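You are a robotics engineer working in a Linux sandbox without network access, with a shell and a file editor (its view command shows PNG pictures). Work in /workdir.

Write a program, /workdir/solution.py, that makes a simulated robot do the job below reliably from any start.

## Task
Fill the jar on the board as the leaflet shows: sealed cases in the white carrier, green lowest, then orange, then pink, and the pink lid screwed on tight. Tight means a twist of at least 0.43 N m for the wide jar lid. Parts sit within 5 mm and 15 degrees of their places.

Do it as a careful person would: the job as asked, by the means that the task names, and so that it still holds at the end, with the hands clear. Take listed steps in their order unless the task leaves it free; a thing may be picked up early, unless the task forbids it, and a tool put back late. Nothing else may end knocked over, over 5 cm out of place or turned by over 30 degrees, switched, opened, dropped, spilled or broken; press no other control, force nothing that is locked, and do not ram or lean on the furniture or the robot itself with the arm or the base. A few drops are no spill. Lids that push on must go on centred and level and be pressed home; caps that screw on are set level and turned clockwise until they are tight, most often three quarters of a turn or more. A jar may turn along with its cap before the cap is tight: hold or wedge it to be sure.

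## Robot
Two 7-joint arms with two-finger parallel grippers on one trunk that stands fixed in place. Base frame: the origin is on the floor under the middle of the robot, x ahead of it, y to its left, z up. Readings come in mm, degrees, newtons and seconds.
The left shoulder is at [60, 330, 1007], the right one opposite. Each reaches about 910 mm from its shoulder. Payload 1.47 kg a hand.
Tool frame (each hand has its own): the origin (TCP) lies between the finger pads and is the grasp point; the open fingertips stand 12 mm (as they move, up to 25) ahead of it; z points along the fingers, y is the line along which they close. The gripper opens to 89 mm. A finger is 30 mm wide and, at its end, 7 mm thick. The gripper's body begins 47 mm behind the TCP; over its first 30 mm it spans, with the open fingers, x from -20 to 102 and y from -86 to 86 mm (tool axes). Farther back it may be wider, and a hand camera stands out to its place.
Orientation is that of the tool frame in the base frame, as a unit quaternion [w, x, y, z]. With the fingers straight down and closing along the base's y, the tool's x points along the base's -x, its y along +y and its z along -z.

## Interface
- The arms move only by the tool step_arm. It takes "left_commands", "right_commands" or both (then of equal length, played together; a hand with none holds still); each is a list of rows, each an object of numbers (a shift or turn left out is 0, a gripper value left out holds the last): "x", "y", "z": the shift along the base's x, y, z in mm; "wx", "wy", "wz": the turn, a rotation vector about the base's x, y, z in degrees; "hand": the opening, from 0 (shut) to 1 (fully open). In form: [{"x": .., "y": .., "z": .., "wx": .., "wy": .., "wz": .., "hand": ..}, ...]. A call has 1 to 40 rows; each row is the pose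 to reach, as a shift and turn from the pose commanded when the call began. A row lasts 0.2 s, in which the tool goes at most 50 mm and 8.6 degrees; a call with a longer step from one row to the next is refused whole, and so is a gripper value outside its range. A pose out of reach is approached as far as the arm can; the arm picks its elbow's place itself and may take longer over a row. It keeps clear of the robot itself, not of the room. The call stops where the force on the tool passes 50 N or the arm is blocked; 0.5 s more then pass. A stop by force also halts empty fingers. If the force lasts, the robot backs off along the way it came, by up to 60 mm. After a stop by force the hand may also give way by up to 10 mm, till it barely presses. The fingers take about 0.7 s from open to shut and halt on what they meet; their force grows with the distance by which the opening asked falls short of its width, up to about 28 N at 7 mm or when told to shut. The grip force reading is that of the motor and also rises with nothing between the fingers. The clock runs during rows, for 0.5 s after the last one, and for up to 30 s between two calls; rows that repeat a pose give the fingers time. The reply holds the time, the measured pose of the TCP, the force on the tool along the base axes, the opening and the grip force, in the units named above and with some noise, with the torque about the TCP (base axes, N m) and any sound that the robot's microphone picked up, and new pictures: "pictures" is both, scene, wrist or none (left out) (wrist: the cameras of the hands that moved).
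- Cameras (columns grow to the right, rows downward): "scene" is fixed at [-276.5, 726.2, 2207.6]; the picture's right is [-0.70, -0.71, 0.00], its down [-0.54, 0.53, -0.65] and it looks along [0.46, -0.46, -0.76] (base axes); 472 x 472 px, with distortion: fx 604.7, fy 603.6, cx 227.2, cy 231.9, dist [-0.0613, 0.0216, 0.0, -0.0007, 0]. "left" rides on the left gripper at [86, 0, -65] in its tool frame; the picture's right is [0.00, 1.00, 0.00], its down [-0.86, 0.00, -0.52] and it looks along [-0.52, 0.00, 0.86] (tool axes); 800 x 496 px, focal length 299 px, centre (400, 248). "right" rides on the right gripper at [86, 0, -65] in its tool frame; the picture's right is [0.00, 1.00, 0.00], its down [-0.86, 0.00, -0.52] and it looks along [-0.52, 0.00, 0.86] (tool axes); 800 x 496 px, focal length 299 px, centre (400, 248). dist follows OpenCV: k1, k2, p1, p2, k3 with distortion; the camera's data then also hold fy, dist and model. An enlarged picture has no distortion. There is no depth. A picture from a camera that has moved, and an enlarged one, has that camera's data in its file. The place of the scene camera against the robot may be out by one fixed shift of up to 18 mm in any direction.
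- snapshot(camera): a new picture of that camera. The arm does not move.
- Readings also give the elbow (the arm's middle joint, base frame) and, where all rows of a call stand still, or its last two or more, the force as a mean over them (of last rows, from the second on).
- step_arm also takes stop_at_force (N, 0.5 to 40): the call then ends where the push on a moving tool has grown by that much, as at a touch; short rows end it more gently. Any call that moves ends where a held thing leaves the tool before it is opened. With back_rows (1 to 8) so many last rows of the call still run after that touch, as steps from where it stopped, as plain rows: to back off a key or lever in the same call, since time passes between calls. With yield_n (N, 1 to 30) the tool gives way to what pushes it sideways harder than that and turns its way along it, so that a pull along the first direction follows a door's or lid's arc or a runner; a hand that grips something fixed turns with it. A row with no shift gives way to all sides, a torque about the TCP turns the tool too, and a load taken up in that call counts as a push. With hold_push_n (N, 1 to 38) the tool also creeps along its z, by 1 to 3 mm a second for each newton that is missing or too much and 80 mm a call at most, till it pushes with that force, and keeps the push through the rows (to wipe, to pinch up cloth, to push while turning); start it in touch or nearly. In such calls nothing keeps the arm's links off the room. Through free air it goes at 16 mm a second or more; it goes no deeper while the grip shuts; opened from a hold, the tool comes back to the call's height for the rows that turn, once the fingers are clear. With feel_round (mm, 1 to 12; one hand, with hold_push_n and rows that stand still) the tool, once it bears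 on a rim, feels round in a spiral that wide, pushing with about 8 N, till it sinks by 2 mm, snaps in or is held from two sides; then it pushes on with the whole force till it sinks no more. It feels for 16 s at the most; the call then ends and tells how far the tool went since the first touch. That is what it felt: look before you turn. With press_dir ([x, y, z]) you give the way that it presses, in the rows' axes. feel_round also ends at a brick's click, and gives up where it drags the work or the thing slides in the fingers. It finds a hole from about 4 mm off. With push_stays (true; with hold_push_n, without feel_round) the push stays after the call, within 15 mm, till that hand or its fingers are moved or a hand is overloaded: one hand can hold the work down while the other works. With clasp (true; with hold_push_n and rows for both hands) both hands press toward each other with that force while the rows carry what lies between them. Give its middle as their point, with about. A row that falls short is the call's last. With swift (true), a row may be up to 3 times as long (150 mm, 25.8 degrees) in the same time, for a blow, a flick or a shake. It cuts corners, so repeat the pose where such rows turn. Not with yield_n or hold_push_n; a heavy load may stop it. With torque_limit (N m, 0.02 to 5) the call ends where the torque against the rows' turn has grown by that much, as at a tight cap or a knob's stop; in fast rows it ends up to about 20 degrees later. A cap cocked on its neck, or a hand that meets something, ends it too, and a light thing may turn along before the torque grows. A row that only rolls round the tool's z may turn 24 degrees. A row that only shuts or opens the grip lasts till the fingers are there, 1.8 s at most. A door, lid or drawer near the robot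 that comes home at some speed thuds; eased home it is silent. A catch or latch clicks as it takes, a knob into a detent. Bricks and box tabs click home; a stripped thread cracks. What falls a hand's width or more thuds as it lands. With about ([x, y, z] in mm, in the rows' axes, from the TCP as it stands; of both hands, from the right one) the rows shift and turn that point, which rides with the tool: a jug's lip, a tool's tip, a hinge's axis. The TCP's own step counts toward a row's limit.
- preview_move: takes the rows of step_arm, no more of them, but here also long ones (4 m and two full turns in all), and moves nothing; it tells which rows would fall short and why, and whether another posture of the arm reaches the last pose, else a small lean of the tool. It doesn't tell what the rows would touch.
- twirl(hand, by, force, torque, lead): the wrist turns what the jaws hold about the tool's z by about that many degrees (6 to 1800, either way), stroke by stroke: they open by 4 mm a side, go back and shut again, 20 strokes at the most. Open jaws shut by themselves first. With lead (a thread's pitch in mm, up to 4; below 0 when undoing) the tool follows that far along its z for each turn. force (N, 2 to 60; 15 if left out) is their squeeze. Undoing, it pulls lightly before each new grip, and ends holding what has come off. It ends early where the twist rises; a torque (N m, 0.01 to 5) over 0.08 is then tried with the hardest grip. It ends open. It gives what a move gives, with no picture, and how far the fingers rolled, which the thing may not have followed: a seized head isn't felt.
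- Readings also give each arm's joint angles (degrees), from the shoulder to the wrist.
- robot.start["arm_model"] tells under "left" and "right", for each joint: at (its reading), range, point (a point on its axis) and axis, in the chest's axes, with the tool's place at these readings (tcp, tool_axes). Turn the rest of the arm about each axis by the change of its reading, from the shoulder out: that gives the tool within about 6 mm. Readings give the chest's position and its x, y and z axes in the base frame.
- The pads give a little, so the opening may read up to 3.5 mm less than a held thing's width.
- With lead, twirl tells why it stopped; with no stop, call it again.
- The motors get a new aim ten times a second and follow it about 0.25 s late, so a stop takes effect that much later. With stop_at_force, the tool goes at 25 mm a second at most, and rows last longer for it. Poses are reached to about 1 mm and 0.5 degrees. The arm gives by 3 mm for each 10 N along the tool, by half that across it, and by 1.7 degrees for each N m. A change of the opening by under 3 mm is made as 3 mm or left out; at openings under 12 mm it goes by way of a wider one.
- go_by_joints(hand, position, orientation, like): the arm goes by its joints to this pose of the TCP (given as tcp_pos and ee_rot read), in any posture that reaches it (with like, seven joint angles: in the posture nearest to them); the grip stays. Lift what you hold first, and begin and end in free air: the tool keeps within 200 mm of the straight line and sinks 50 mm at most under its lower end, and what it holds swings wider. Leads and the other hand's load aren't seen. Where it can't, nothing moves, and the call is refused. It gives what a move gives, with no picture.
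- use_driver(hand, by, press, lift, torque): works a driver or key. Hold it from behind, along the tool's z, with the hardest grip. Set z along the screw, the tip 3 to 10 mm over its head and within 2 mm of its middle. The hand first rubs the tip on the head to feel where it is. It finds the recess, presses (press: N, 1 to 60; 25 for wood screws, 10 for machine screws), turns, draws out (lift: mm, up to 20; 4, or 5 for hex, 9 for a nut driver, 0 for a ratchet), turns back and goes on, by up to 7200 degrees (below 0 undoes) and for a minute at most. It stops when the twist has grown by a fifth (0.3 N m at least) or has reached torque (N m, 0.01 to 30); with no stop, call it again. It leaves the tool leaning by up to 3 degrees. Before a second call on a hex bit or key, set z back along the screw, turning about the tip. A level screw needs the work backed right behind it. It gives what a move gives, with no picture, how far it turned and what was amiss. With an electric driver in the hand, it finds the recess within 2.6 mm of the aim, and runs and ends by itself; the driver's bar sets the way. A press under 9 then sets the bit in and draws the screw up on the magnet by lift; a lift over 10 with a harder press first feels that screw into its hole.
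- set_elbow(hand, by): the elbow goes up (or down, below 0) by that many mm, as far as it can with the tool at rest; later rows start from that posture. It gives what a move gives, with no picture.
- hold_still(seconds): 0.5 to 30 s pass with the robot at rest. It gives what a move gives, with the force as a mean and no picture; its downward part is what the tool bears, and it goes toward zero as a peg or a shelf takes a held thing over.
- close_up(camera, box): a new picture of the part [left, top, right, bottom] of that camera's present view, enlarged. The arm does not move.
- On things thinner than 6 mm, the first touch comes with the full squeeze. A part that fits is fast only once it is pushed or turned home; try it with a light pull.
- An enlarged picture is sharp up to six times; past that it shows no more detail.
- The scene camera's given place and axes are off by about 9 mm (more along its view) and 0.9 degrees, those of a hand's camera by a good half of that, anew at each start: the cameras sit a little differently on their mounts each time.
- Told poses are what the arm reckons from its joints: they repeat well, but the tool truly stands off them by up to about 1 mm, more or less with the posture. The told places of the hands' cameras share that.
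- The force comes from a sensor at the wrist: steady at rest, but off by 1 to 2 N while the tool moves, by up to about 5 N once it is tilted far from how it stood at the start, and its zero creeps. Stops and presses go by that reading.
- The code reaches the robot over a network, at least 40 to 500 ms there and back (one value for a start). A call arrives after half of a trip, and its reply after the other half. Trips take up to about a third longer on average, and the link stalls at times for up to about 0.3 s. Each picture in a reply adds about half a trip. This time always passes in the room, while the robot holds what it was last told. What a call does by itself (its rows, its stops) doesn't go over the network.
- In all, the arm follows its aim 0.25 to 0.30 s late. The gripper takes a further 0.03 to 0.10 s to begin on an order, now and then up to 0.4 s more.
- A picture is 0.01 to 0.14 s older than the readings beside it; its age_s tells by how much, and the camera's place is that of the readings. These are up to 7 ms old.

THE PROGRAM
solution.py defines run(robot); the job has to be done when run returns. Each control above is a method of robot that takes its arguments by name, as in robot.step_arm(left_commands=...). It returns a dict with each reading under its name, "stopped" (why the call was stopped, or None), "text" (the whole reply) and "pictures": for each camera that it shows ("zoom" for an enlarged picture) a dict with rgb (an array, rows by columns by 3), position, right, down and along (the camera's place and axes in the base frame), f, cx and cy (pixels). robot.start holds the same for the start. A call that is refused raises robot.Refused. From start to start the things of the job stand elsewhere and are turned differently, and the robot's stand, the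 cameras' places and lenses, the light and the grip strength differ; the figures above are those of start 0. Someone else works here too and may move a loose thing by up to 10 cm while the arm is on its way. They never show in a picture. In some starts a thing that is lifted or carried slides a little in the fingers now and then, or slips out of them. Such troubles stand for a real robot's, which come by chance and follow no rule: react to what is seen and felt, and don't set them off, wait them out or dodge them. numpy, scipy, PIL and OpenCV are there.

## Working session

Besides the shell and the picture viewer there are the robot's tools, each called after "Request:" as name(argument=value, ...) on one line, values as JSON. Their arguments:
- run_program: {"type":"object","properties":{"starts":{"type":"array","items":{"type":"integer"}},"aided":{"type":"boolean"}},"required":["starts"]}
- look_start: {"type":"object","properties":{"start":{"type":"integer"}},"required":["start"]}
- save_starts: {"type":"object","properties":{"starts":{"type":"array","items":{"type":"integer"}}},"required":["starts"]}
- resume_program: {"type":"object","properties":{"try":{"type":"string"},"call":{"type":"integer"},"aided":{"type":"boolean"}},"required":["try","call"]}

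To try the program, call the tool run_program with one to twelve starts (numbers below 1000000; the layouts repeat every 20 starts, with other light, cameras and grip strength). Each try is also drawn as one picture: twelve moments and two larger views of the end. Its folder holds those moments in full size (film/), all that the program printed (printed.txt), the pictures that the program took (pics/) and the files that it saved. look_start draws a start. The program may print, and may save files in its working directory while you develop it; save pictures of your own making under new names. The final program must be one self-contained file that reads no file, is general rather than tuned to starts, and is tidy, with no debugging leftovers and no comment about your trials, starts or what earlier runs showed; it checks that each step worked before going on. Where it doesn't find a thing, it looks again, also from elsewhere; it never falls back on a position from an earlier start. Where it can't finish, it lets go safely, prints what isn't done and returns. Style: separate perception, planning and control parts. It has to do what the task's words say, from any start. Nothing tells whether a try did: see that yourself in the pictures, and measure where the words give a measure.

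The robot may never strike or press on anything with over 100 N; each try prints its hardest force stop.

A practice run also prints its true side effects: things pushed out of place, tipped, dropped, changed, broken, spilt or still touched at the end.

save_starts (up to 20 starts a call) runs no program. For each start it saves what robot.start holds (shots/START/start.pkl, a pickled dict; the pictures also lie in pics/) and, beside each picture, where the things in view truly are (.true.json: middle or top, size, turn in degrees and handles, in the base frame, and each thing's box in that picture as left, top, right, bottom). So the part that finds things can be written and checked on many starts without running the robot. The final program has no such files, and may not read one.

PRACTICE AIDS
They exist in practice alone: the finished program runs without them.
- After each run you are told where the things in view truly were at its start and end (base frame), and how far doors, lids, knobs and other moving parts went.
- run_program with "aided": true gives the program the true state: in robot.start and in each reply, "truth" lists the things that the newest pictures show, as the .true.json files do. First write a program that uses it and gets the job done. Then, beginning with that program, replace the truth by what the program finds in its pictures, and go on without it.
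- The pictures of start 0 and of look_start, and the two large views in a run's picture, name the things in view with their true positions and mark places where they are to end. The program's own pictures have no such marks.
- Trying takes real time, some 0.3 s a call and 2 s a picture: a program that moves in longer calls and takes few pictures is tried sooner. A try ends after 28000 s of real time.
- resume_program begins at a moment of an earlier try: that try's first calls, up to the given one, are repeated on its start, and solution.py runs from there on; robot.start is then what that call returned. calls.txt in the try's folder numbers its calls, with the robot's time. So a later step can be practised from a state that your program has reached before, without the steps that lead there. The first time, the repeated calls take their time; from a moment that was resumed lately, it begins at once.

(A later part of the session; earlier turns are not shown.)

```bash
cd /workdir; cat src/g_scene.py src/h_reach.py src/j_control.py
```

```text
# =====================================================================================
# Perception: what lies where
# =====================================================================================

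# The support from which a fit is believed: of a part, of one that the jar partly hides, and of the clear jar itself.
SURE, LIKELY, FAINT = 0.4, 0.33, 0.25
# How far off its place, in mm and degrees, a part may be: by the task, and as measured.
ALLOWED, SEATED = (5.0, 15.0), (4.0, 12.5)
UPRIGHT_TURNS = CASE_TURNS[CASE_TURNS[:, 2, 2] > 0.5]


@dataclass(eq=False)
class Thing:
    kind: str  # "carrier", "lid" or the colour of a case
    pose: Pose
    part: Part = None

    def __post_init__(self):
        self.part = self.part or PARTS[self.kind]

    @property
    def name(self):
        return self.kind + " case" * (self.kind in LAYERS)

    @property
    def middle(self):
        return self.pose.apply(self.part.middle * UP)


class Scene:
    """The board, the things that lie about and those that are in and on the jar."""

    def __init__(self):
        self.board = None
        self.loose = []
        self.carrier = None  # while it is in the jar
        self.lid = None      # while it is on the jar
        self.packed = {}     # (layer, bay) -> pose of the case, in the carrier's frame
        self.stray = None    # place, in that frame, of a case that lies on the carrier but not in a bay
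        self.margin = 35.0   # how far off the board things are looked for

    def missing(self, kind):
        """How many things of a kind have yet to go into the jar or onto it."""
        if kind in LAYERS:
            return len(BAYS) - sum(LAYERS[layer] == kind for layer, _ in self.packed)
        return int(getattr(self, kind) is None)

    def open_layer(self):
        """The number of full layers."""
        return next((layer for layer, colour in enumerate(LAYERS) if self.missing(colour)), len(LAYERS))

    def full(self):
        return self.open_layer() == len(LAYERS)

    def unaccounted(self):
        """Whether a case of the open layer is known to be neither in a bay nor on the board."""
        return any(self.missing(colour) > len(self.lying(colour)) for colour in LAYERS[self.open_layer():][:1])

    def lying(self, kind):
        return [thing for thing in self.loose if thing.kind == kind]

    def forget(self, thing):
        self.loose = [other for other in self.loose if other is not thing]

    def model(self, kind):
        if kind == "carrier":
            return replace(CARRIER_MODEL, load=list(self.packed.values()))
        return MODELS[kind]

    def solids(self, thing):
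        """The placed solids of a thing; for the carrier, with those of its cases."""
        load = self.packed.values() if thing.kind == "carrier" else []
        return ([(solid, thing.pose) for solid in thing.part.solids]
                + [(CASE_BLOCK, thing.pose * case) for case in load])

    def seat(self, layer, bay):
        return self.carrier.pose * case_seat(layer, bay)

    def carrier_seat(self, pose):
        """That place of the carrier in the jar which is nearest to a pose."""
        return min((self.board * seat for seat in CARRIER_SEATS), key=lambda seat: abs(wrap(seat.yaw - pose.yaw)))

    def crooked(self, limits):
        """The places, as (layer, bay), whose cases are not this near to their seats."""
        return [place for place, pose in self.packed.items() if not pose.near(case_seat(*place), *limits)]

    def to_set_right(self):
        """The places of the crooked cases that lie open and are about to be covered."""
        return [(layer, bay) for layer, bay in self.crooked(SEATED)
                if (layer + 1, bay) not in self.packed and (layer < self.open_layer() or not self.carrier)]

    def off_centre(self):
        return not self.carrier.pose.near(self.carrier_seat(self.carrier.pose), 1.4, 2.5)

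    def off_board(self, points):
        """How far points lie outside the board's edges, seen from above."""
        local = self.board.local(points)[..., :2]
        return np.maximum([BOARD_X[0], BOARD_Y[0]] - local, local - [BOARD_X[1], BOARD_Y[1]]).max(-1)

    def rested(self, thing, eye):
        """The pose slid along the line of sight till the thing lies on the board or the table."""
        pose = thing.pose.levelled() if thing.pose.tilt < (5 if thing.kind == "lid" else 12) else thing.pose
        ray = (pose.p - eye) / (pose.p - eye)[2]
        for _ in range(2):
            points = pose.apply(thing.part.solids[0].corners)
            on_board = self.off_board(points) < (-6 if pose.tilt > 1 else -0.3 * thing.part.radius)
            pose = pose.shifted(ray * (self.board.p[2] - BOARD_THICKNESS * ~on_board - points[:, 2]).max())
        return pose

    def spot(self, view, kind, within):
        """Fits of the loose things of a kind that a picture shows no farther off than `within`."""
        z, eye = self.board.p[2], view.camera.p
        spaces = [(JAR_BODY, self.board)]
        if kind in LAYERS and (self.packed or self.stray is not None):
            spaces += [(CARRIER_SPACE, carrier.pose) for carrier in self.lying("carrier")]

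        def wanted(point):
            point = np.asarray(point)
            ring = point + 0.5 * PARTS[kind].radius * heading(np.arange(0, 360, 45.0))
            return (self.off_board(point) < self.margin and np.linalg.norm((point - eye)[:2]) < within
                    and not any(solid.hides(at.local([point]), at.local(eye), 0)[0] for solid, at in spaces)
                    and not hidden(view, ring).any())

        if kind == "carrier":
            xs, ys = (np.arange(low - self.margin, high + self.margin, 3.0) + origin
                      for (low, high), origin in zip((BOARD_X, BOARD_Y), self.board.p))
            return [find_carrier([view], self.model(kind), z, xs, ys, wanted)]
        if kind == "lid":
            return [find_lid(view, z, wanted)]
        close = view.scale(view.on_level(view.size / 2, z)) > 1.05
        return find_cases(view, kind, z + CASE_HEIGHT / 2, wanted, lambda point: -4 < self.off_board(point) < 25,
                          CASE_TURNS if close else UPRIGHT_TURNS)

    def update(self, view, within=np.inf, kinds=PARTS, expected=None):
        """Take in a picture: what it shows replaces what was known of the same things, and of an expected one."""
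        self.forget(expected)
        for kind in filter(self.missing, kinds):
            fits = self.spot(view, kind, within)
            if expected and expected.kind == kind:
                fits.append(self.model(kind).fit([view], expected.pose, (5, 5, 4, 6, 6, 6), WIDE_REACHES))
            seen = [Thing(kind, self.rested(Thing(kind, fit.pose), view.camera.p))
                    for fit in sorted(fits, key=lambda fit: -fit.support) if fit.support > SURE]
            distinct = []
            for thing in seen + self.lying(kind):
                if all(np.linalg.norm(thing.pose.p - other.pose.p) > thing.part.radius for other in distinct):
                    distinct.append(thing)
            self.loose = [thing for thing in self.loose if thing.kind != kind] + distinct[:self.missing(kind)]

    def read_bays(self, view, carrier):
        """Take in how high each bay of the carrier is filled, and how its topmost case lies."""
        carrier_view = view.within(carrier.pose).behind((solid, Pose()) for solid in CARRIER.solids)
        for bay in BAYS:
            view = carrier_view.behind((CASE_BLOCK, pose) for place, pose in self.packed.items() if place[1] != bay)
            for layer, colour in reversed(list(enumerate(LAYERS))):
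                seat = case_seat(layer, bay)
                if cover(view, colour, seat) < 0.2:
                    self.packed.pop((layer, bay), None)
                    continue
                if layer == 0 or (layer - 1, bay) in self.packed:
                    fit = find_seated(view, colour, seat)
                    if fit.support > SURE and fit.pose.near(seat, 9, 35) and sealed(view, colour, fit.pose) > -0.05:
                        self.packed[layer, bay] = fit.pose
                break

    def read_stray(self, views, carrier):
        """Take in whether a case lies amiss on the carrier; returns that case, or None."""
        views = [view.behind(self.solids(carrier)).within(carrier.pose) for view in views]
        for layer, colour in enumerate(LAYERS):
            if self.missing(colour):
                packed = [pose for place, pose in self.packed.items() if place[0] == layer]
                fit = find_stray(views, colour, packed, JAR_RADIUS + (0 if self.carrier else 15))
                if fit.support > 0:
                    self.stray = fit.pose.p
                    return Thing(colour, carrier.pose * fit.pose)
        self.stray = None
        return None

    def read_jar(self, view):
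        """Take in what is on the jar, or else what is in it."""
        carrier = find_carrier_in_jar(view.within(self.board), self.model("carrier"))
        if self.full():
            lid = find_lid_on_jar(view.within(self.board))
            self.lid = Thing("lid", self.board * lid.pose) if lid.support > max(LIKELY, carrier.support) else None
        if self.lid is None:
            self.carrier = Thing("carrier", self.board * carrier.pose) if carrier.support > LIKELY else None
            if self.carrier:
                self.read_bays(view, self.carrier)
# =====================================================================================
# Planning: what an arm can reach
# =====================================================================================


class Chain:
    """The kinematics of one arm, with its elbow kept up."""

    SEED = np.array([30.0, 0, 0, 110, 0, 60, 0])
    SPARE = np.array([6.0, 6, 6, 6, 6, 6, 12])  # kept from the joints' limits

    def __init__(self, model, chest):
        self.at = np.array(model["at"], float)
        self.range = np.array(model["range"], float)
        self.points = chest.apply(model["point"])
        self.axes = unit(model["axis"]) @ chest.R.T
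        self.tool = chest * Pose(model["tcp"], Rotation.from_matrix(np.transpose(model["tool_axes"])).as_matrix())
        self.shoulder = self.points[1]
        self.stretch = np.linalg.norm(np.diff(self.points[[1, 3, 5]], axis=0), axis=1).sum() - 12
        self.wrist = self.tool.local(self.points[5])

    def forward(self, joints):
        """The tool's pose, and a point on each joint's axis and that axis."""
        frame, points, axes = Pose(), [], []
        for point, axis, R in zip(self.points, self.axes, turn(self.axes * (joints - self.at)[:, None])):
            points.append(frame.apply(point))
            axes.append(frame.R @ axis)
            frame = frame * Pose(point - R @ point, R)
        return frame * self.tool, np.array(points), np.array(axes)

    def at_ease(self, joints, wrist):
        """Whether the arm keeps off its limits and off the other arm's shoulder."""
        return (np.all((joints > self.range[:, 0] + self.SPARE) & (joints < self.range[:, 1] - self.SPARE))
                and np.linalg.norm(wrist - self.shoulder) < self.stretch
                and np.linalg.norm(wrist[:2] - self.shoulder[:2] * [1, -1]) > 245)

    def solve(self, pose):
        """Joint angles that reach a pose with something to spare, or None."""
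        shoulder = pose.local(self.shoulder)
        nearest = np.hypot(np.hypot(*shoulder[:2]) - np.hypot(*self.wrist[:2]), shoulder[2] - self.wrist[2])
        if nearest > self.stretch:
            return None
        joints = self.SEED.copy()
        for _ in range(30):
            tool, points, axes = self.forward(joints)
            step = tool.step_to(pose)
            error = np.r_[step[:3] / 300, np.radians(step[3:]), -np.radians(joints[2])]
            if np.abs(error).max() < 3e-4:
                joints[6] = wrap(joints[6])
                return joints if self.at_ease(joints, points[5]) else None
            jacobian = np.vstack([np.cross(axes, tool.p - points).T / 300, axes.T, np.eye(7)[2]])
            change = np.linalg.solve(jacobian.T @ jacobian + 1e-4 * np.eye(7), jacobian.T @ error)
            joints += np.degrees(change) * min(1.0, 0.4 / np.abs(change[:6]).max())
        return None

    def leaned_in(self, pose, pivot, most):
        """The pose, leaned about a pivot toward the shoulder no more than is needed to reach it, or None."""
        axis = unit(np.cross(UP, self.shoulder - pivot))
        for lean in np.arange(0, most + 1, 2.0):
            R = turn(lean * axis)
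            leaned = Pose(pivot + R @ (pose.p - pivot), R @ pose.R)
            if self.solve(leaned) is not None:
                return leaned
        return None
# =====================================================================================
# Control
# =====================================================================================


class Trouble(Exception):
    """A step did not go as planned; the message says how."""


class Blocked(Trouble):
    """An arm did not get to where it was sent."""


class Arm:
    """One arm with its gripper, its camera and what it holds."""

    ROW_KEYS = ("x", "y", "z", "wx", "wy", "wz")

    def __init__(self, robot, name):
        self.robot, self.name = robot, name
        lens = robot.start["pictures"][name]
        self.lens = lens["f"], np.array([lens["cx"], lens["cy"]]), np.array(lens["rgb"].shape[1::-1])
        self.mount, self.finger_pictures = NOMINAL_MOUNT, []
        self.board_chroma = (0.25, -0.32)
        self.held = self.grip = None  # the thing in the fingers, and the tool's pose in its frame
        self.read(robot.start)
        self.aim = self.pose  # the pose last commanded, from which rows count

    def read(self, reply):
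        w, x, y, z = reply[self.name + "_ee_rot"]
        self.pose = Pose(reply[self.name + "_tcp_pos"], Rotation.from_quat([x, y, z, w]).as_matrix())
        self.joints = np.array(reply[self.name + "_joint angles"], float)
        self.opening = float(reply[self.name + "_opening"])

    def command(self, control, goal, **arguments):
        """Make one call that should end at the goal; returns its reply."""
        try:
            reply = getattr(self.robot, control)(**arguments)
        except self.robot.Refused as refusal:
            raise Blocked(f"the {self.name} arm refused a move: {refusal}") from None
        self.read(reply)
        self.aim = goal if goal and not reply["stopped"] and self.pose.near(goal, 3, 2) else self.pose
        if self.held:
            self.held.pose = self.pose * self.grip.inverse()
            if self.opening < self.held.part.width - 6:
                lost = self.release(self.held.part.width + 4.5)  # lest the fingers keep hold of something else
                raise Trouble(f"the {lost.name} slipped out of the fingers")
        return reply

    def arrive(self, goal):
        if not self.pose.near(goal, 5, 3):
            raise Blocked(f"the {self.name} arm was stopped short of its goal")

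    def swing(self, goal, joints):
        """Go by the joints through free air."""
        x, y, z, w = Rotation.from_matrix(goal.R).as_quat().tolist()
        self.command("go_by_joints", goal, hand=self.name, position=goal.p.tolist(), orientation=[w, x, y, z],
                     like=joints.tolist())
        self.arrive(goal)

    def rows(self, poses, stride):
        rows, here = [], self.aim
        for pose in poses:
            step = here.step_to(pose)
            count = int(max(np.linalg.norm(step[:3]) / stride, np.linalg.norm(step[3:]) / 6.0)) + 1
            rows += [dict(zip(self.ROW_KEYS, self.aim.step_to(at).tolist())) for at in here.way_to(pose, count)]
            here = pose
        return {self.name + "_commands": rows}

    def glide(self, *poses):
        """Go straight from pose to pose."""
        goal = poses[-1]
        reply = self.command("step_arm", goal, **self.rows(poses, 28.0))
        if not reply["stopped"] and self.aim is not goal and self.pose.near(goal, 20, 8):
            self.command("step_arm", goal, **self.rows([goal], 28.0))
        self.arrive(goal)

    def feel(self, goal, force):
        """Go slowly toward a goal till something pushes back; returns how far short of it that was."""
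        self.command("step_arm", goal, stop_at_force=force, **self.rows([goal], 5.0))
        return float(np.linalg.norm(self.pose.p - goal.p))

    def rub(self, goal, force):
        """Keep pressing along the fingers while going to a goal."""
        rows = self.rows([self.aim] * 5 + self.aim.way_to(goal, 8) + [goal], 5.0)
        self.command("step_arm", None, hold_push_n=force, **rows)

    def screw(self, angle, torque, lead):
        """Turn what is between the fingers clockwise; returns the twist at which it stopped, or zero."""
        reply = self.command("twirl", None, hand=self.name, by=angle, force=20, torque=torque,
                             lead=float(np.copysign(lead, angle)))
        why = reply["stopped"] or ""
        reached = re.search(r"([\d.]+) N m", why)
        return torque if "torque asked" in why else float(reached[1]) if reached else 0.0

    def set_opening(self, opening):
        if abs(opening - self.opening) > 2:
            self.command("step_arm", self.aim, **{self.name + "_commands": [{"hand": opening / FULL_OPENING}]})

    def seize(self, thing, grip):
        self.set_opening(max(thing.part.width - 11, 0))
        if abs(self.opening - thing.part.width) > 3:
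            self.set_opening(thing.part.opening)
            raise Trouble(f"the fingers did not close on the {thing.name}")
        self.held, self.grip = thing, grip

    def release(self, opening):
        thing, self.held = self.held, None
        self.set_opening(opening)
        return thing

    def view(self, picture):
        told = Pose(picture["position"], Rotation.from_matrix(np.c_[picture["right"], picture["down"],
                                                                     picture["along"]]).as_matrix())
        self.pose = told * NOMINAL_MOUNT.inverse()
        screens = [(solid, self.pose) for solid in finger_solids(self.opening)]
        return View(picture, self.pose * self.mount, screens, self.board_chroma)

    def look(self):
        """The camera's whole view. With the fingers wide open, it also tells where the camera sits."""
        picture = self.robot.snapshot(camera=self.name)["pictures"][self.name]
        if self.opening > FULL_OPENING - 1.5 and len(self.finger_pictures) < 3:
            fit = measure_mount(self.finger_pictures + [picture])
            if fit.support > 0.6:
                self.mount = fit.pose
                self.finger_pictures.append(picture)
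        return self.view(picture)

    def look_at(self, point, radius):
        """An enlarged view of a ball about a point."""
        focal, centre, size = self.lens
        q = (self.pose * self.mount).local(point)
        half = size / size[1] * np.clip(radius * focal * np.linalg.norm(q) / q[2] ** 2, size[1] / 12, size[1] / 2)
        middle = np.clip(centre + focal * q[:2] / q[2], half, size - half)
        reply = self.robot.close_up(camera=self.name, box=np.r_[middle - half, middle + half].tolist())
        return self.view(reply["pictures"]["zoom"])
```

```bash
cd /workdir; cat src/i_plan.py; cat dev/debug.py; cat exp/res.py exp/drop.py
```

```text
# =====================================================================================
# Planning: grips and moves
# =====================================================================================

SIDES = {"left": 1, "right": -1}
STAND_OFF = 30.0      # from where the fingers go straight at a thing
HOVER = 165.0         # height of the TCP over the board in travel
RELEASE = 76.0        # lowest height of the TCP over a bay: below it the fingers' links meet the jar's rim
GRIP_INSET = 4.0      # the fingers hold a case this far behind its middle, to pass the carrier's pins

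# The fittings of the workplace, in the board's frame: leaflet stand, stock jar, tray and wall.
KEEP_OUT = [Solid(np.r_[grid((85, 300), (-550, -122), [-11]), grid((182, 300), (-550, -122), [257])]),
            spindle([(46, -11), (46, 122)], 16, (168, -58, 0)),
            box((88, 215), (268, 445), (-11, 7)),
            box((-600, 600), (-900, -540), (-11, 900))]


def grip_at(part, tip, camera_side, pitch=0.0):
    """The tool in a part's frame: fingertips at `tip`, pitched about the line along which they close."""
    R = turn([0, 0, camera_side + 180]) @ DOWN @ turn([0, pitch, 0])
    return Pose(tip, R).backed(fingertip(part.width))


def overhang(part, grip):
    """How far a held part reaches beyond the TCP."""
    return grip.local(part.wires)[:, 2].max()


def upright(tool):
    """The tool at the same place, with its fingers straight down."""
    return Pose(tool.p, Pose(R=tool.R @ DOWN).levelled().R @ DOWN)


def slant(tool):
    """The angle between the fingers and straight down."""
    return 180.0 - tool.tilt


# Grips with which a case can go into a bay, best first, and those that only serve to lay it better.
BAY_GRIPS = [grip_at(CASE, [-GRIP_INSET, 0, CASE_HEIGHT / 2 - depth], side, pitch)
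             for pitch in (0, 5, -5) for side in (0, 180) for depth in (10, 7)]
CASE_GRIPS = [grip_at(CASE, [0, 0, 0], side, pitch).backed(back)
              for back in (1, 4, 7) for side in range(0, 360, 90) for pitch in range(-180, 180, 15)]
CASE_SIDEWAYS = [turn(90 * heading(side)) for side in range(0, 360, 90)]
CASE_LAYS = [np.eye(3), DOWN] + CASE_SIDEWAYS
KNOB_GRIPS = {kind: [grip_at(PARTS[kind], height * UP, side) for side in range(0, 360, 15)]
              for kind, height in (("carrier", CARRIER_HEIGHT - 17), ("lid", LID_SKIRT + 7))}
# Ways to pinch a case in a tight place: the turn that brings the pinched faces to y, and their flat stretch.
SIDE_FACE, BROAD_FACE = grid(span(10, 2), [0], span(6, 2)), grid(span(13, 2), [0], span(13, 2))
PINCHES = [(replace(CASE, width=width, opening=width + 4.5), turn(R), face)
           for width, R, face in ((CASE_WIDTH, (0, 0, 0), SIDE_FACE), (CASE_WIDTH, (0, 0, 90), SIDE_FACE),
                                  (CASE_HEIGHT, (90, 0, 0), BROAD_FACE))]
# The tool with its nearly shut fingertips on the top of a case, to turn it where it can't be gripped.
PRESS_OPENING = 12.5
PRESSES = [Pose(CASE_HEIGHT / 2 * UP, turn([0, 0, side]) @ DOWN).backed(fingertip(PRESS_OPENING)) for side in (180, 0)]


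@dataclass
class Move:
    """An arm takes a thing with a grip and brings it to a pose."""
    arm: str
    thing: Thing
    grip: Pose
    goal: Pose
    bay: int = None


@functools.lru_cache(maxsize=None)
def hand_wires(opening):
    return np.concatenate([solid.wires() for solid in finger_solids(opening)] + [solid.wires(10) for solid in HAND_BODY])


def pinches(case, obstacles, margin):
    """Grips on any part of a case with which the fingers miss the obstacle points, each with its merit."""
    shifts = span(22, 1.0)[:, None]
    for (part, flip, face), side, pitch in itertools.product(PINCHES, (0, 180), range(0, 360, 10)):
        R = turn([0, 0, side]) @ turn([0, pitch, 0])
        frame = case.pose * Pose(R=flip @ R)
        if slant(frame) > 60:
            continue
        x, y, z = frame.local(obstacles).T
        depth = np.full(len(shifts), 4.0 - fingertip(part.opening))
        for low, high in (solid.bounds for solid in finger_solids(part.opening)[:2]):
            beside = (np.abs(y) > low[1] - margin) & (np.abs(y) < high[1] + margin)
            ahead = np.where(np.abs(x[beside] - shifts) < high[0] + margin, z[beside], np.inf)
            depth = np.minimum(depth, ahead.min(1, initial=np.inf) - high[2] - margin)
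        x, _, z = (face @ R).T
        area = 4.0 * ((np.abs(x - shifts) < 14) & (z < depth[:, None] + fingertip(part.opening) - 1.5)).sum(1)
        best = np.argmax(np.minimum(area, 160) - np.abs(shifts[:, 0]))
        if area[best] >= 24:
            grip = Pose(flip @ R @ [shifts[best, 0], 0, depth[best]], flip @ R)
            yield min(area[best], 100) + 20 * margin - 0.5 * slant(frame), replace(case, part=part), grip


class Planner:
    def __init__(self, scene, chains):
        self.scene, self.chains = scene, chains
        self.failed = []  # (arm, pose of the tool) that could not be reached in spite of the plan
        self.columns = [(spindle([(65, -400), (65, 60)], 12), Pose(chain.shoulder)) for chain in chains.values()]

    def clear(self, tools, points, margin, but=None):
        """Whether points that ride with the tool keep clear of everything in all these poses."""
        obstacles = [(solid, self.scene.board) for solid in [TABLE, BOARD_SLAB, JAR_BODY] + CHOCKS + KEEP_OUT]
        things = [thing for thing in self.scene.loose + [self.scene.lid] if thing and thing is not but]
        obstacles += self.columns + [pair for thing in things for pair in self.scene.solids(thing)]
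        cloud = np.concatenate([tool.apply(points) for tool in tools])
        return not any(solid.holds(where.local(cloud), margin).any() for solid, where in obstacles)

    def raised(self, arm, tool, hang=0.0, most_lean=14):
        """The tool so high that what hangs this far below it passes over the jar, or None."""
        tool = tool.at_height(self.scene.board.p[2] + max(HOVER, JAR_HEIGHT + 18 + hang))
        return self.chains[arm].leaned_in(tool, tool.backed(-hang).p, most_lean)

    def hover(self, arm, part, grip, pose, most_lean=14):
        """The upright tool over a part's pose, high enough to carry the part over the jar, or None."""
        tips = (pose * grip).backed(-fingertip(part.width))
        return self.raised(arm, upright(tips), overhang(part, grip), most_lean)

    def reaches(self, arm, tool, hover):
        """Whether the arm reaches both poses without unwinding its wrist between them."""
        if hover is None:
            return False
        low, high = self.chains[arm].solve(tool), self.chains[arm].solve(hover)
        return low is not None and abs(low[6] - high[6]) < 90

    def has_room(self, thing, tool, margin):
        """Whether the open fingers can go straight at a thing till the tool has this pose."""
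        return self.clear(tool.backed(STAND_OFF).way_to(tool, 3), hand_wires(thing.part.opening), margin, but=thing)

    def can_take(self, arm, thing, grip, pose, margin=2.5):
        """Whether the arm can take the thing from this pose with this grip, or leave it there."""
        tool = pose * grip
        if slant(tool) > 62 or any(name == arm and tool.near(other, 30, 20) for name, other in self.failed):
            return False
        if not self.has_room(thing, tool, margin):
            return False
        hover = self.hover(arm, thing.part, grip, pose)
        points = np.r_[hand_wires(thing.part.opening), grip.local(thing.part.wires)]
        return (self.reaches(arm, tool, hover)
                and self.clear([hover] + hover.way_to(tool.backed(STAND_OFF), 5), points, margin, but=thing))

    def over_mouth(self, arm, part, grip, seat):
        """The tool when the part is just above the jar's rim, straight over its seat."""
        bottom = self.scene.board.p[2] + JAR_HEIGHT + 5
        above = seat.at_height(bottom - part.wires[:, 2].min())
        return self.chains[arm].leaned_in(above * grip, above.at_height(bottom).p, 6) or above * grip

    def in_bay(self, grip, seat):
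        """The tool when it lets a case go: at its seat, or as near as the jar's mouth allows."""
        tool = seat.shifted(0.7 * UP) * grip
        return tool.at_height(max(tool.p[2], self.scene.board.p[2] + RELEASE))

    def can_fill(self, arm, grip, seat):
        return self.reaches(arm, self.in_bay(grip, seat), self.hover(arm, CASE, grip, seat, 10))

    def suits_bay(self, grip):
        """Whether a case that is held like this can go in without the fingers meeting the carrier."""
        tip = grip.backed(-fingertip(CASE_WIDTH)).p
        return slant(grip) < 8 and abs(tip[0] + GRIP_INSET + 0.5) < 3 and tip[2] < CASE_HEIGHT / 2 - 3.5

    def packing(self, cases, poses, bays, arms, layer):
        """A move that takes one of the cases from its pose straight into one of the bays, or None."""
        fills = functools.lru_cache(None)(lambda arm, grip, bay: self.can_fill(arm, grip, self.scene.seat(layer, bay)))
        for grips, margin in ((BAY_GRIPS[:4], 5.0), (BAY_GRIPS, 2.5)):
            for arm, grip, (case, pose) in itertools.product(arms, grips, zip(cases, poses)):
                open_bays = [bay for bay in bays if fills(arm, grip, bay)]
                if open_bays and self.can_take(arm, case, grip, pose, margin):
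                    return Move(arm, case, grip, self.scene.seat(layer, open_bays[0]), open_bays[0])
        return None

    def free_spots(self, thing):
        """Places on the board with room round them for the thing, those in front of the jar first."""
        room = thing.part.footprint + 12
        spots = grid(np.arange(BOARD_X[0] + room, BOARD_X[1] - room, 20), span(BOARD_Y[1] - room - 10, 20), [0])
        disc = grid(span(room, 6), span(room, 6), [6])
        disc = disc[np.linalg.norm(disc[:, :2], axis=1) <= room]
        for spot in sorted(spots, key=lambda spot: np.linalg.norm(spot - [-140, 0, 0])):
            place = self.scene.board.apply(spot)
            if np.linalg.norm(spot) > JAR_RADIUS + 65 and self.clear([Pose(place)], disc, 3, but=thing):
                yield place

    def rests(self, arm, thing, grip, turns, spots=4):
        """Poses on free spots of the board in which the arm can leave the thing, turned by one of the turns."""
        for place in itertools.islice(self.free_spots(thing), spots):
            for R, yaw in itertools.product(turns, range(0, 360, 30)):
                pose = Pose(place, turn([0, 0, yaw]) @ R)
                pose = pose.shifted(-(thing.part.solids[0].corners @ R.T)[:, 2].min() * UP)
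                if self.can_take(arm, thing, grip, pose):
                    yield pose

    def relaying(self, case, pose, bays, arms, layer):
        """A move that lays a case so that it can be packed, or on its side if it lies on its top, or None."""
        upturned = pose.tilt > 125
        turns = CASE_SIDEWAYS if upturned else [np.eye(3)]
        worst = {grip: max(slant(pose * grip), min(slant(Pose(R=R) * grip) for R in turns)) for grip in CASE_GRIPS}
        for grip, arm in itertools.product(sorted(CASE_GRIPS, key=lambda grip: round(worst[grip] / 10)), arms):
            if worst[grip] < 62 and self.can_take(arm, case, grip, pose):
                onward = self.relaying if upturned else lambda *args: self.packing([args[0]], [args[1]], *args[2:])
                for rest in self.rests(arm, case, grip, turns):
                    if onward(case, rest, bays, arms, layer):
                        return Move(arm, case, grip, rest)
        return None

    def case_move(self, cases, layer, arms):
        bays = [bay for bay in BAYS if (layer, bay) not in self.scene.packed]
        move = self.packing(cases, [case.pose for case in cases], bays, arms, layer)
        for case in cases:
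            move = move or self.relaying(case, case.pose, bays, arms, layer)
        return move

    def knob_grips(self, thing, arms):
        """Arms, grips on a thing's knob and leans allowed over the jar, the best first."""
        for most_lean, arm in itertools.product((0, 6), arms):
            homeward = unit((self.chains[arm].shoulder - thing.pose.p) * [1, 1, 0])
            for grip in sorted(KNOB_GRIPS[thing.kind], key=lambda grip: -(thing.pose * grip).R[:, 0] @ homeward):
                yield arm, grip, most_lean

    def knob_move(self, thing, goals, arms):
        """A move that brings the loose carrier or lid to one of the goals at the jar, or None."""
        for arm, grip, most_lean in self.knob_grips(thing, arms):
            if self.can_take(arm, thing, grip, thing.pose, 4.0):
                for goal in sorted(goals, key=lambda goal: abs(wrap(goal.yaw - thing.pose.yaw))):
                    if self.reaches(arm, goal * grip, self.hover(arm, thing.part, grip, goal, most_lean)):
                        return Move(arm, thing, grip, goal)
        return None

    def holds(self, thing, arms):
        """Moves that take the carrier or the lid where it is at the jar, and leave it there."""
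        for arm, grip, most_lean in self.knob_grips(thing, arms):
            if self.reaches(arm, thing.pose * grip, self.hover(arm, thing.part, grip, thing.pose, most_lean)):
                yield Move(arm, thing, grip, thing.pose)

    def lifting(self, focus, arms):
        """A move that stands the carrier on the board with a point of it turned away from the jar, or None."""
        for move in itertools.islice(self.holds(self.scene.carrier, arms), 12):
            for rest in self.rests(move.arm, move.thing, move.grip, [np.eye(3)]):
                if unit(rest.R @ focus * [1, 1, 0]) @ unit(rest.p - self.scene.board.p) > 0.2:
                    return replace(move, goal=rest)
        return None

    def unpacking(self, case, carrier, arms):
        """A move that takes a case off the carrier, which stands on the board, and lays it down; or None."""
        floor = carrier.pose.apply(grid(span(90, 3), span(90, 3), [CARRIER_FLOOR]))
        points = np.concatenate([floor] + [at.apply(solid.wires(2.5)) for solid, at in self.scene.solids(carrier)])
        points = points[np.linalg.norm(points - case.pose.p, axis=1) < 65]
        options = [option for margin in (2.5, 1.5, 0.7, 0.0) for option in pinches(case, points, margin)]
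        for _, thing, grip in sorted(options, key=lambda option: -option[0]):
            tool = thing.pose * grip
            if self.clear(tool.way_to(tool.backed(STAND_OFF), 5), grip.local(CASE.wires), -3.0):
                turns = sorted(CASE_LAYS, key=lambda R: slant(Pose(R=R) * grip))[:2]
                for arm in (arm for arm in arms if self.can_take(arm, thing, grip, thing.pose, -0.5)):
                    for rest in self.rests(arm, thing, grip, turns):
                        return Move(arm, thing, grip, rest)
        return None

    def pressing(self, carrier, place, arms):
        """An arm, and the tool's poses over a crooked case, on it and when it has been turned right; or None."""
        seat, lying = case_seat(*place), self.scene.packed[place]
        error = wrap(lying.yaw - seat.yaw)
        for arm, press in itertools.product(arms, PRESSES):
            start = carrier.pose * Pose.level(lying.at_height(seat.p[2]).p, seat.yaw + error / 2) * press
            end = carrier.pose * Pose.level(seat.p, seat.yaw - error / 2) * press
            hover = self.raised(arm, start, most_lean=0)
            if (self.reaches(arm, start, hover) and self.reaches(arm, end, hover)
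                    and self.clear([start, end] + start.way_to(hover, 4), hand_wires(13), 3.0, but=carrier)):
                return arm, hover, start, end
        return None

    def viewpoints(self, arm, point):
        """Poses of the tool from which its camera sees a point from four sides, in the order of the wrist's turn."""
        chain, poses = self.chains[arm], []
        for side in range(0, 360, 90):
            tool = Pose(point + 20 * heading(side), turn([0, 0, side + 180]) @ DOWN)
            poses.append(self.raised(arm, tool, most_lean=20))
        return sorted(filter(None, poses), key=lambda pose: chain.solve(pose)[6])

    def route(self, arm, joints, goal, points):
        """Poses with their joint angles by which the arm gets to a goal through free air, or None."""
        chain = self.chains[arm]
        start, end = chain.forward(joints)[0], chain.solve(goal)
        if end is None:
            return None

        def free(a, b):
            return self.clear([chain.forward(a + (b - a) * t)[0] for t in np.linspace(0, 1, 25)[1:-1]], points, 5.0)

        if free(joints, end):
            return [(goal, end)]
        for back, rise in ((60, 40), (120, 100), (200, 200)):
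            middle = chain.solve(goal.shifted((start.p - goal.p) / 2 + [-back, 0, rise]))
            if middle is not None:
                for roll in ((joints[6] + end[6]) / 2, joints[6], end[6]):
                    via = np.r_[middle[:6], roll]
                    if free(joints, via) and free(via, end):
                        return [(chain.forward(via)[0], via), (goal, end)]
        return None


# ---------------- development layer (not part of the final program) ----------------
import pickle as _pk, time as _time, os as _os, traceback as _tb
np.set_printoptions(suppress=True, precision=1, linewidth=200)
_LOG=[None]; _N=[0]; _T=[0.0]; _TR=[None]
def _log(*a):
    if _LOG[0] is None: _LOG[0]=open('log.txt','w')
    print('[%3d %5.1f]'%(_N[0],_T[0]),*a,file=_LOG[0],flush=True)
def _ps(p): return '%s yaw %.1f tilt %.1f'%(p.p,p.yaw,p.tilt)
def _strip(r):
    r=dict(r)
    if r.get('pictures'): r['pictures']={k:{a:(b if a!='rgb' else cv2.imencode('.png',b)[1]) for a,b in p.items()} for k,p in r['pictures'].items()}
    return r
class _Proxy:
    def __init__(s,robot,start):
        s._r=robot; s.start=start; s.Refused=robot.Refused; s._f=open('replies.pkl','wb'); _pk.dump(('start',{},_strip(start)),s._f)
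    def __getattr__(s,name):
        fn=getattr(s._r,name)
        def call(**kw):
            _N[0]+=1
            try: r=fn(**kw)
            except s.Refused as e:
                _log('REFUSED',name,e); _pk.dump((name,kw,str(e)),s._f); s._f.flush(); raise
            if r.get('truth'): _TR[0]=r['truth']
            _T[0]=r.get('time_s',_T[0]) or _T[0]
            _pk.dump((name,kw,_strip(r)),s._f); s._f.flush()
            return r
        return call
_cmd=Arm.command
def _command(self,control,goal,**kw):
    box={}; rob=self.robot
    class R:
        def __getattr__(s,name):
            if name!=control or box: return getattr(rob,name)
            def f(**k): box['r']=getattr(rob,control)(**k); return box['r']
            return f
    self.robot=R()
    try: return _cmd(self,control,goal,**kw)
    finally:
        self.robot=rob
        if 'r' in box:
            r=box['r']; n=self.name; t=r['text']
            extra=[l for l in t[t.index('chest axes'):].split('\n')[1:] if not l.startswith(('head pan','stopped in'))] if 'chest axes' in t else []
            e=goal.step_to(self.pose) if goal else np.zeros(6)
            _log(n[0],control[:4],'touch' if 'stop_at_force' in kw else '',self.pose.p,'err',e,'open',self.opening,'F',r[n+'_ft_force'],'T',r[n+'_ft_torque'],'j7 %.0f'%self.joints[6],(r['stopped'] or '')[:70],' '.join(extra).strip() if control!='twirl' else t[t.index('fingers rolled'):].replace('\n','; '))
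Arm.command=_command
_view=Arm.view
def _v(self,picture):
    before=self.pose; v=_view(self,picture); _log('   view',self.name[0],'f %.0f'%v.f,'pose drift',before.step_to(self.pose)); return v
Arm.view=_v
_fit=Model.fit; _depth=[0]
def _f(self,views,pose,freedom,*a):
    fit=_fit(self,views,pose,freedom,*a)
    if not _depth[0]: _log('   fit',[k for k,m in MODELS.items() if m.bodies is self.bodies],'sup %.2f'%fit.support,_ps(fit.pose),'moved',pose.step_to(fit.pose))
    return fit
Model.fit=_f
_spot=Scene.spot
def _s(self,view,kind,within):
    _depth[0]+=1
    try: fits=_spot(self,view,kind,within)
    finally: _depth[0]-=1
    for f in fits:
        if f.support>0: _log('   spot',kind,'sup %.2f'%f.support,_ps(f.pose),'rested',self.rested(Thing(kind,f.pose),view.camera.p).p,'seal %.2f'%sealed(view,kind,f.pose) if kind in LAYERS else '')
    return fits
Scene.spot=_s
_rb=Scene.read_bays
def _rbw(self,view,carrier):
    _depth[0]+=1; _SE.clear()
    try: _rb(self,view,carrier)
    finally: _depth[0]-=1
    _log('   BAYS',len(self.packed),' | '.join(_SE))
_SE=[]; _fs=find_seated
def find_seated(view,colour,seat):
    f=_fs(view,colour,seat); d=seat.inverse()*f.pose
    _SE.append('%s%d: %.0f° %.1f %.1f z%.1f t%.0f s%.2f l%.2f'%(colour[0],round(seat.yaw/120)%3,d.yaw,*d.p,d.tilt,f.support,sealed(view,colour,f.pose))); return f
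_cv=carve
def carve(views,colour,*a):
    free,odd=_cv(views,colour,*a); _log('   carve',colour,len(views),'free',free.sum()*8,'odd',odd.sum()*8); return free,odd
Scene.read_bays=_rbw
_gj=Job.look_into_jar
def _gjw(self):
    _gj(self); s=self.scene
    if s.carrier and not s.lid: _log('   CARRIER',_ps(s.carrier_seat(s.carrier.pose).inverse()*s.carrier.pose),'off' if s.off_centre() else '')
Job.look_into_jar=_gjw
def _wrapfit(name):
    fn=globals()[name]
    def g(*a,**k):
        _depth[0]+=1
        try: fit=fn(*a,**k)
        finally: _depth[0]-=1
        _log('  ',name,'sup %.2f'%fit.support,_ps(fit.pose if name!='measure_mount' else NOMINAL_MOUNT.inverse()*fit.pose)); return fit
    globals()[name]=g
for _n in('fit_jar','find_board','measure_mount','find_lid_on_jar','find_carrier_in_jar','find_held','find_stray'): _wrapfit(_n)
def _wrapplan(name):
    fn=getattr(Planner,name)
    def g(self,*a):
        t=_time.time(); m=fn(self,*a)
        _log('   plan',name,'%.1fs'%(_time.time()-t),m and (m.arm,m.thing.kind,_ps(m.thing.pose),'grip',BAY_GRIPS.index(m.grip) if m.grip in BAY_GRIPS else 'w %.0f slant %.0f tip %s'%(m.thing.part.width,slant(m.thing.pose*m.grip),m.grip.backed(-fingertip(m.thing.part.width)).p),'bay',m.bay,'goal',_ps(m.goal)))
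        return m
    setattr(Planner,name,g)
for _n in('case_move','knob_move','unpacking','lifting'): _wrapplan(_n)
_print=print
def print(*a,**k):
    if 'file' not in k: _log('PRINT',*a); a=('[%d]'%_N[0],)+a
    _print(*a,**k)
def _dumpable(o):
    if isinstance(o,Pose): return ('Pose',o.p,o.R)
    if isinstance(o,Fit): return ('Fit',o.support,_dumpable(o.pose))
    if isinstance(o,Thing): return ('Thing',o.kind,_dumpable(o.pose))
    if isinstance(o,list): return [_dumpable(x) for x in o]
    if isinstance(o,dict): return {k:_dumpable(x) for k,x in o.items()}
    return o
def _undump(o):
    if isinstance(o,tuple) and len(o)==3 and isinstance(o[0],str) and o[0]=='Pose': return Pose(o[1],o[2])
    if isinstance(o,tuple) and len(o)==3 and isinstance(o[0],str) and o[0]=='Thing': return Thing(o[1],_undump(o[2]))
    if isinstance(o,tuple) and len(o)==3 and isinstance(o[0],str) and o[0]=='Fit': return Fit(_undump(o[2]),o[1])
    if isinstance(o,list): return [_undump(x) for x in o]
    if isinstance(o,dict): return {k:_undump(x) for k,x in o.items()}
    return o
def _checkpoint(job):
    if job.scene.board is None: return
    st=dict(scene=_dumpable(vars(job.scene)),arm=job.arm.name,flags={k:getattr(job,k) for k in('surveyed','tight','troubled')},start=_strip(job.arm.robot.start),
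            arms={n:_dumpable({k:(v if k!='finger_pictures' else [0,0,0]) for k,v in vars(a).items() if k!='robot'}) for n,a in job.arms.items()})
    _os.makedirs('ck',exist_ok=True); _pk.dump(st,open('ck/%d.pkl'%_N[0],'wb'))
def _unstrip(r):
    r=dict(r)
    if r.get('pictures'): r['pictures']={k:{a:(b if a!='rgb' else cv2.imdecode(b,-1)) for a,b in p.items()} for k,p in r['pictures'].items()}
    return r
def _restore(robot,path):
    st=_pk.load(open(path,'rb')); px=_Proxy(robot,_unstrip(st['start'])); job=Job(px)
    vars(job.scene).update(_undump(st['scene'])); vars(job).update(st['flags'])
    job.scene.packed={k:getattr(v,'pose',v) for k,v in job.scene.packed.items()}
    for n,a in st['arms'].items(): vars(job.arms[n]).update(_undump(a))
    job.arm=job.arms[st['arm']]; _N[0]=int(_os.path.basename(path)[:-4])
    return job
_rs=Scene.read_stray
def _rsw(self,views,carrier):
    t=_rs(self,views,carrier)
    T=_TR[0] or []; T=T.get('things',[]) if isinstance(T,dict) else T
    if t: _log('   STRAY',t.kind,t.pose.p,'axis',t.pose.R[:,2].round(2).tolist(),'truth',[(x['centre'],x['yaw'],x['tilt']) for x in T if x['name']=='sealed case' and np.linalg.norm(x['centre']-t.pose.p)<14])
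    return t
Scene.read_stray=_rsw
def _wrapstep(name):
    fn=getattr(Job,name)
    def g(self,*a,**k):
        _checkpoint(self); _log('=====',name,*[x for x in a if isinstance(x,(int,str))])
        try: return fn(self,*a,**k)
        except (ValueError,cv2.error): _log(_tb.format_exc()); raise
    g.__name__=name; setattr(Job,name,g)
for _n in list(TRIES)+['leave']: _wrapstep(_n)
_run=run
def run(robot):
    t0=_time.time()
    try:
        if 'RESUME' in globals(): RESUME(robot)
        else: _run(_Proxy(robot,robot.start))
    except Exception:
        _log(_tb.format_exc()); _print(_tb.format_exc()[-600:])
    _print('calls',_N[0],'robot s',_T[0],'real s %.0f'%(_time.time()-t0))
def RESUME(robot):
    job=_restore(robot,'/workdir/runs/025_start602/ck/165.pkl'); job.troubled=True
    n=len(job.scene.packed)
    while step := next(filter(job.may_try, job.agenda()), None):
        job.tried[step.__name__]+=1; job.attempt(step)
        if len(job.scene.packed)>n or _N[0]>330: break
def _truth(robot,tag):
    r=robot.snapshot(camera='scene') if False else _LAST[0]
    for t in (r.get('truth') or {}).get('things',r.get('truth') or []) if isinstance(r.get('truth'),dict) else (r.get('truth') or []):
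        _log('   TRUTH',tag,t.get('name'),t.get('centre'),t.get('size'),t.get('turn'),{k:v for k,v in t.items() if k not in('name','centre','size','turn','box')})
_LAST=[None]
_ga=_Proxy.__getattr__
def _ga2(s,name):
    fn=_ga(s,name)
    def call(**kw):
        r=fn(**kw); _LAST[0]=r; return r
    return call
_Proxy.__getattr__=_ga2
def RESUME(robot):
    job=Job(_Proxy(robot,robot.start)); scene=job.scene
    rng=np.random.default_rng(int(abs(robot.start['left_tcp_pos'][0])*10)+int(robot.start['pictures']['scene']['rgb'].sum()))
    k=int(rng.choice([0,1,2,2,3,4,5,5,6,7,8]))
    while len(scene.packed)<k or not scene.carrier or job.troubled:
        job.attempt(job.agenda()[0])
        if _N[0]>300: return
    job.layer,colour=next((l,c) for l,c in enumerate(LAYERS) if scene.missing(c))
    while True:
        move=job.take(colour,lambda cases: job.planner.case_move(cases,job.layer,job.arm_order()))
        if move.bay is not None: break
        job.lay_down(move.goal)
    arm=job.arm; hover=job.bring(move.goal)
    off=heading(rng.uniform(0,360))*44*np.sqrt(rng.uniform(0.02,1))
    goal=hover.shifted(scene.board.p*[1,1,0]+off-move.goal.p*[1,1,0]).stepped(np.r_[0,0,0,0,0,rng.uniform(-40,40)])
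    try: arm.glide(goal)
    except Trouble as t: print(t)
    print('drop',k,colour,off)
    arm.release(45); arm.robot.hold_still(seconds=0.5)
    m=next(job.planner.holds(scene.carrier,job.arm_order())); job.hover_for(m); arm=job.arm
    arm.look_at(scene.board.apply(60*UP),85); _truth(robot,'in'); print('in jar',_N[0]); _checkpoint(job)
    rest=next(job.planner.rests(m.arm,m.thing,m.grip,[np.eye(3)]))
    job.seize_carrier(m)
    top=job.planner.hover(m.arm,CARRIER,m.grip,m.thing.pose)
    print('short',arm.feel(arm.aim.at_height(top.p[2]),6)); arm.look_at(scene.board.apply(90*UP),100); _truth(robot,'up'); print('up',_N[0])
    job.lay_down(rest)
    arm.look_at(rest.apply(30*UP),85); _truth(robot,'out'); print('out',_N[0]); _checkpoint(job)
```

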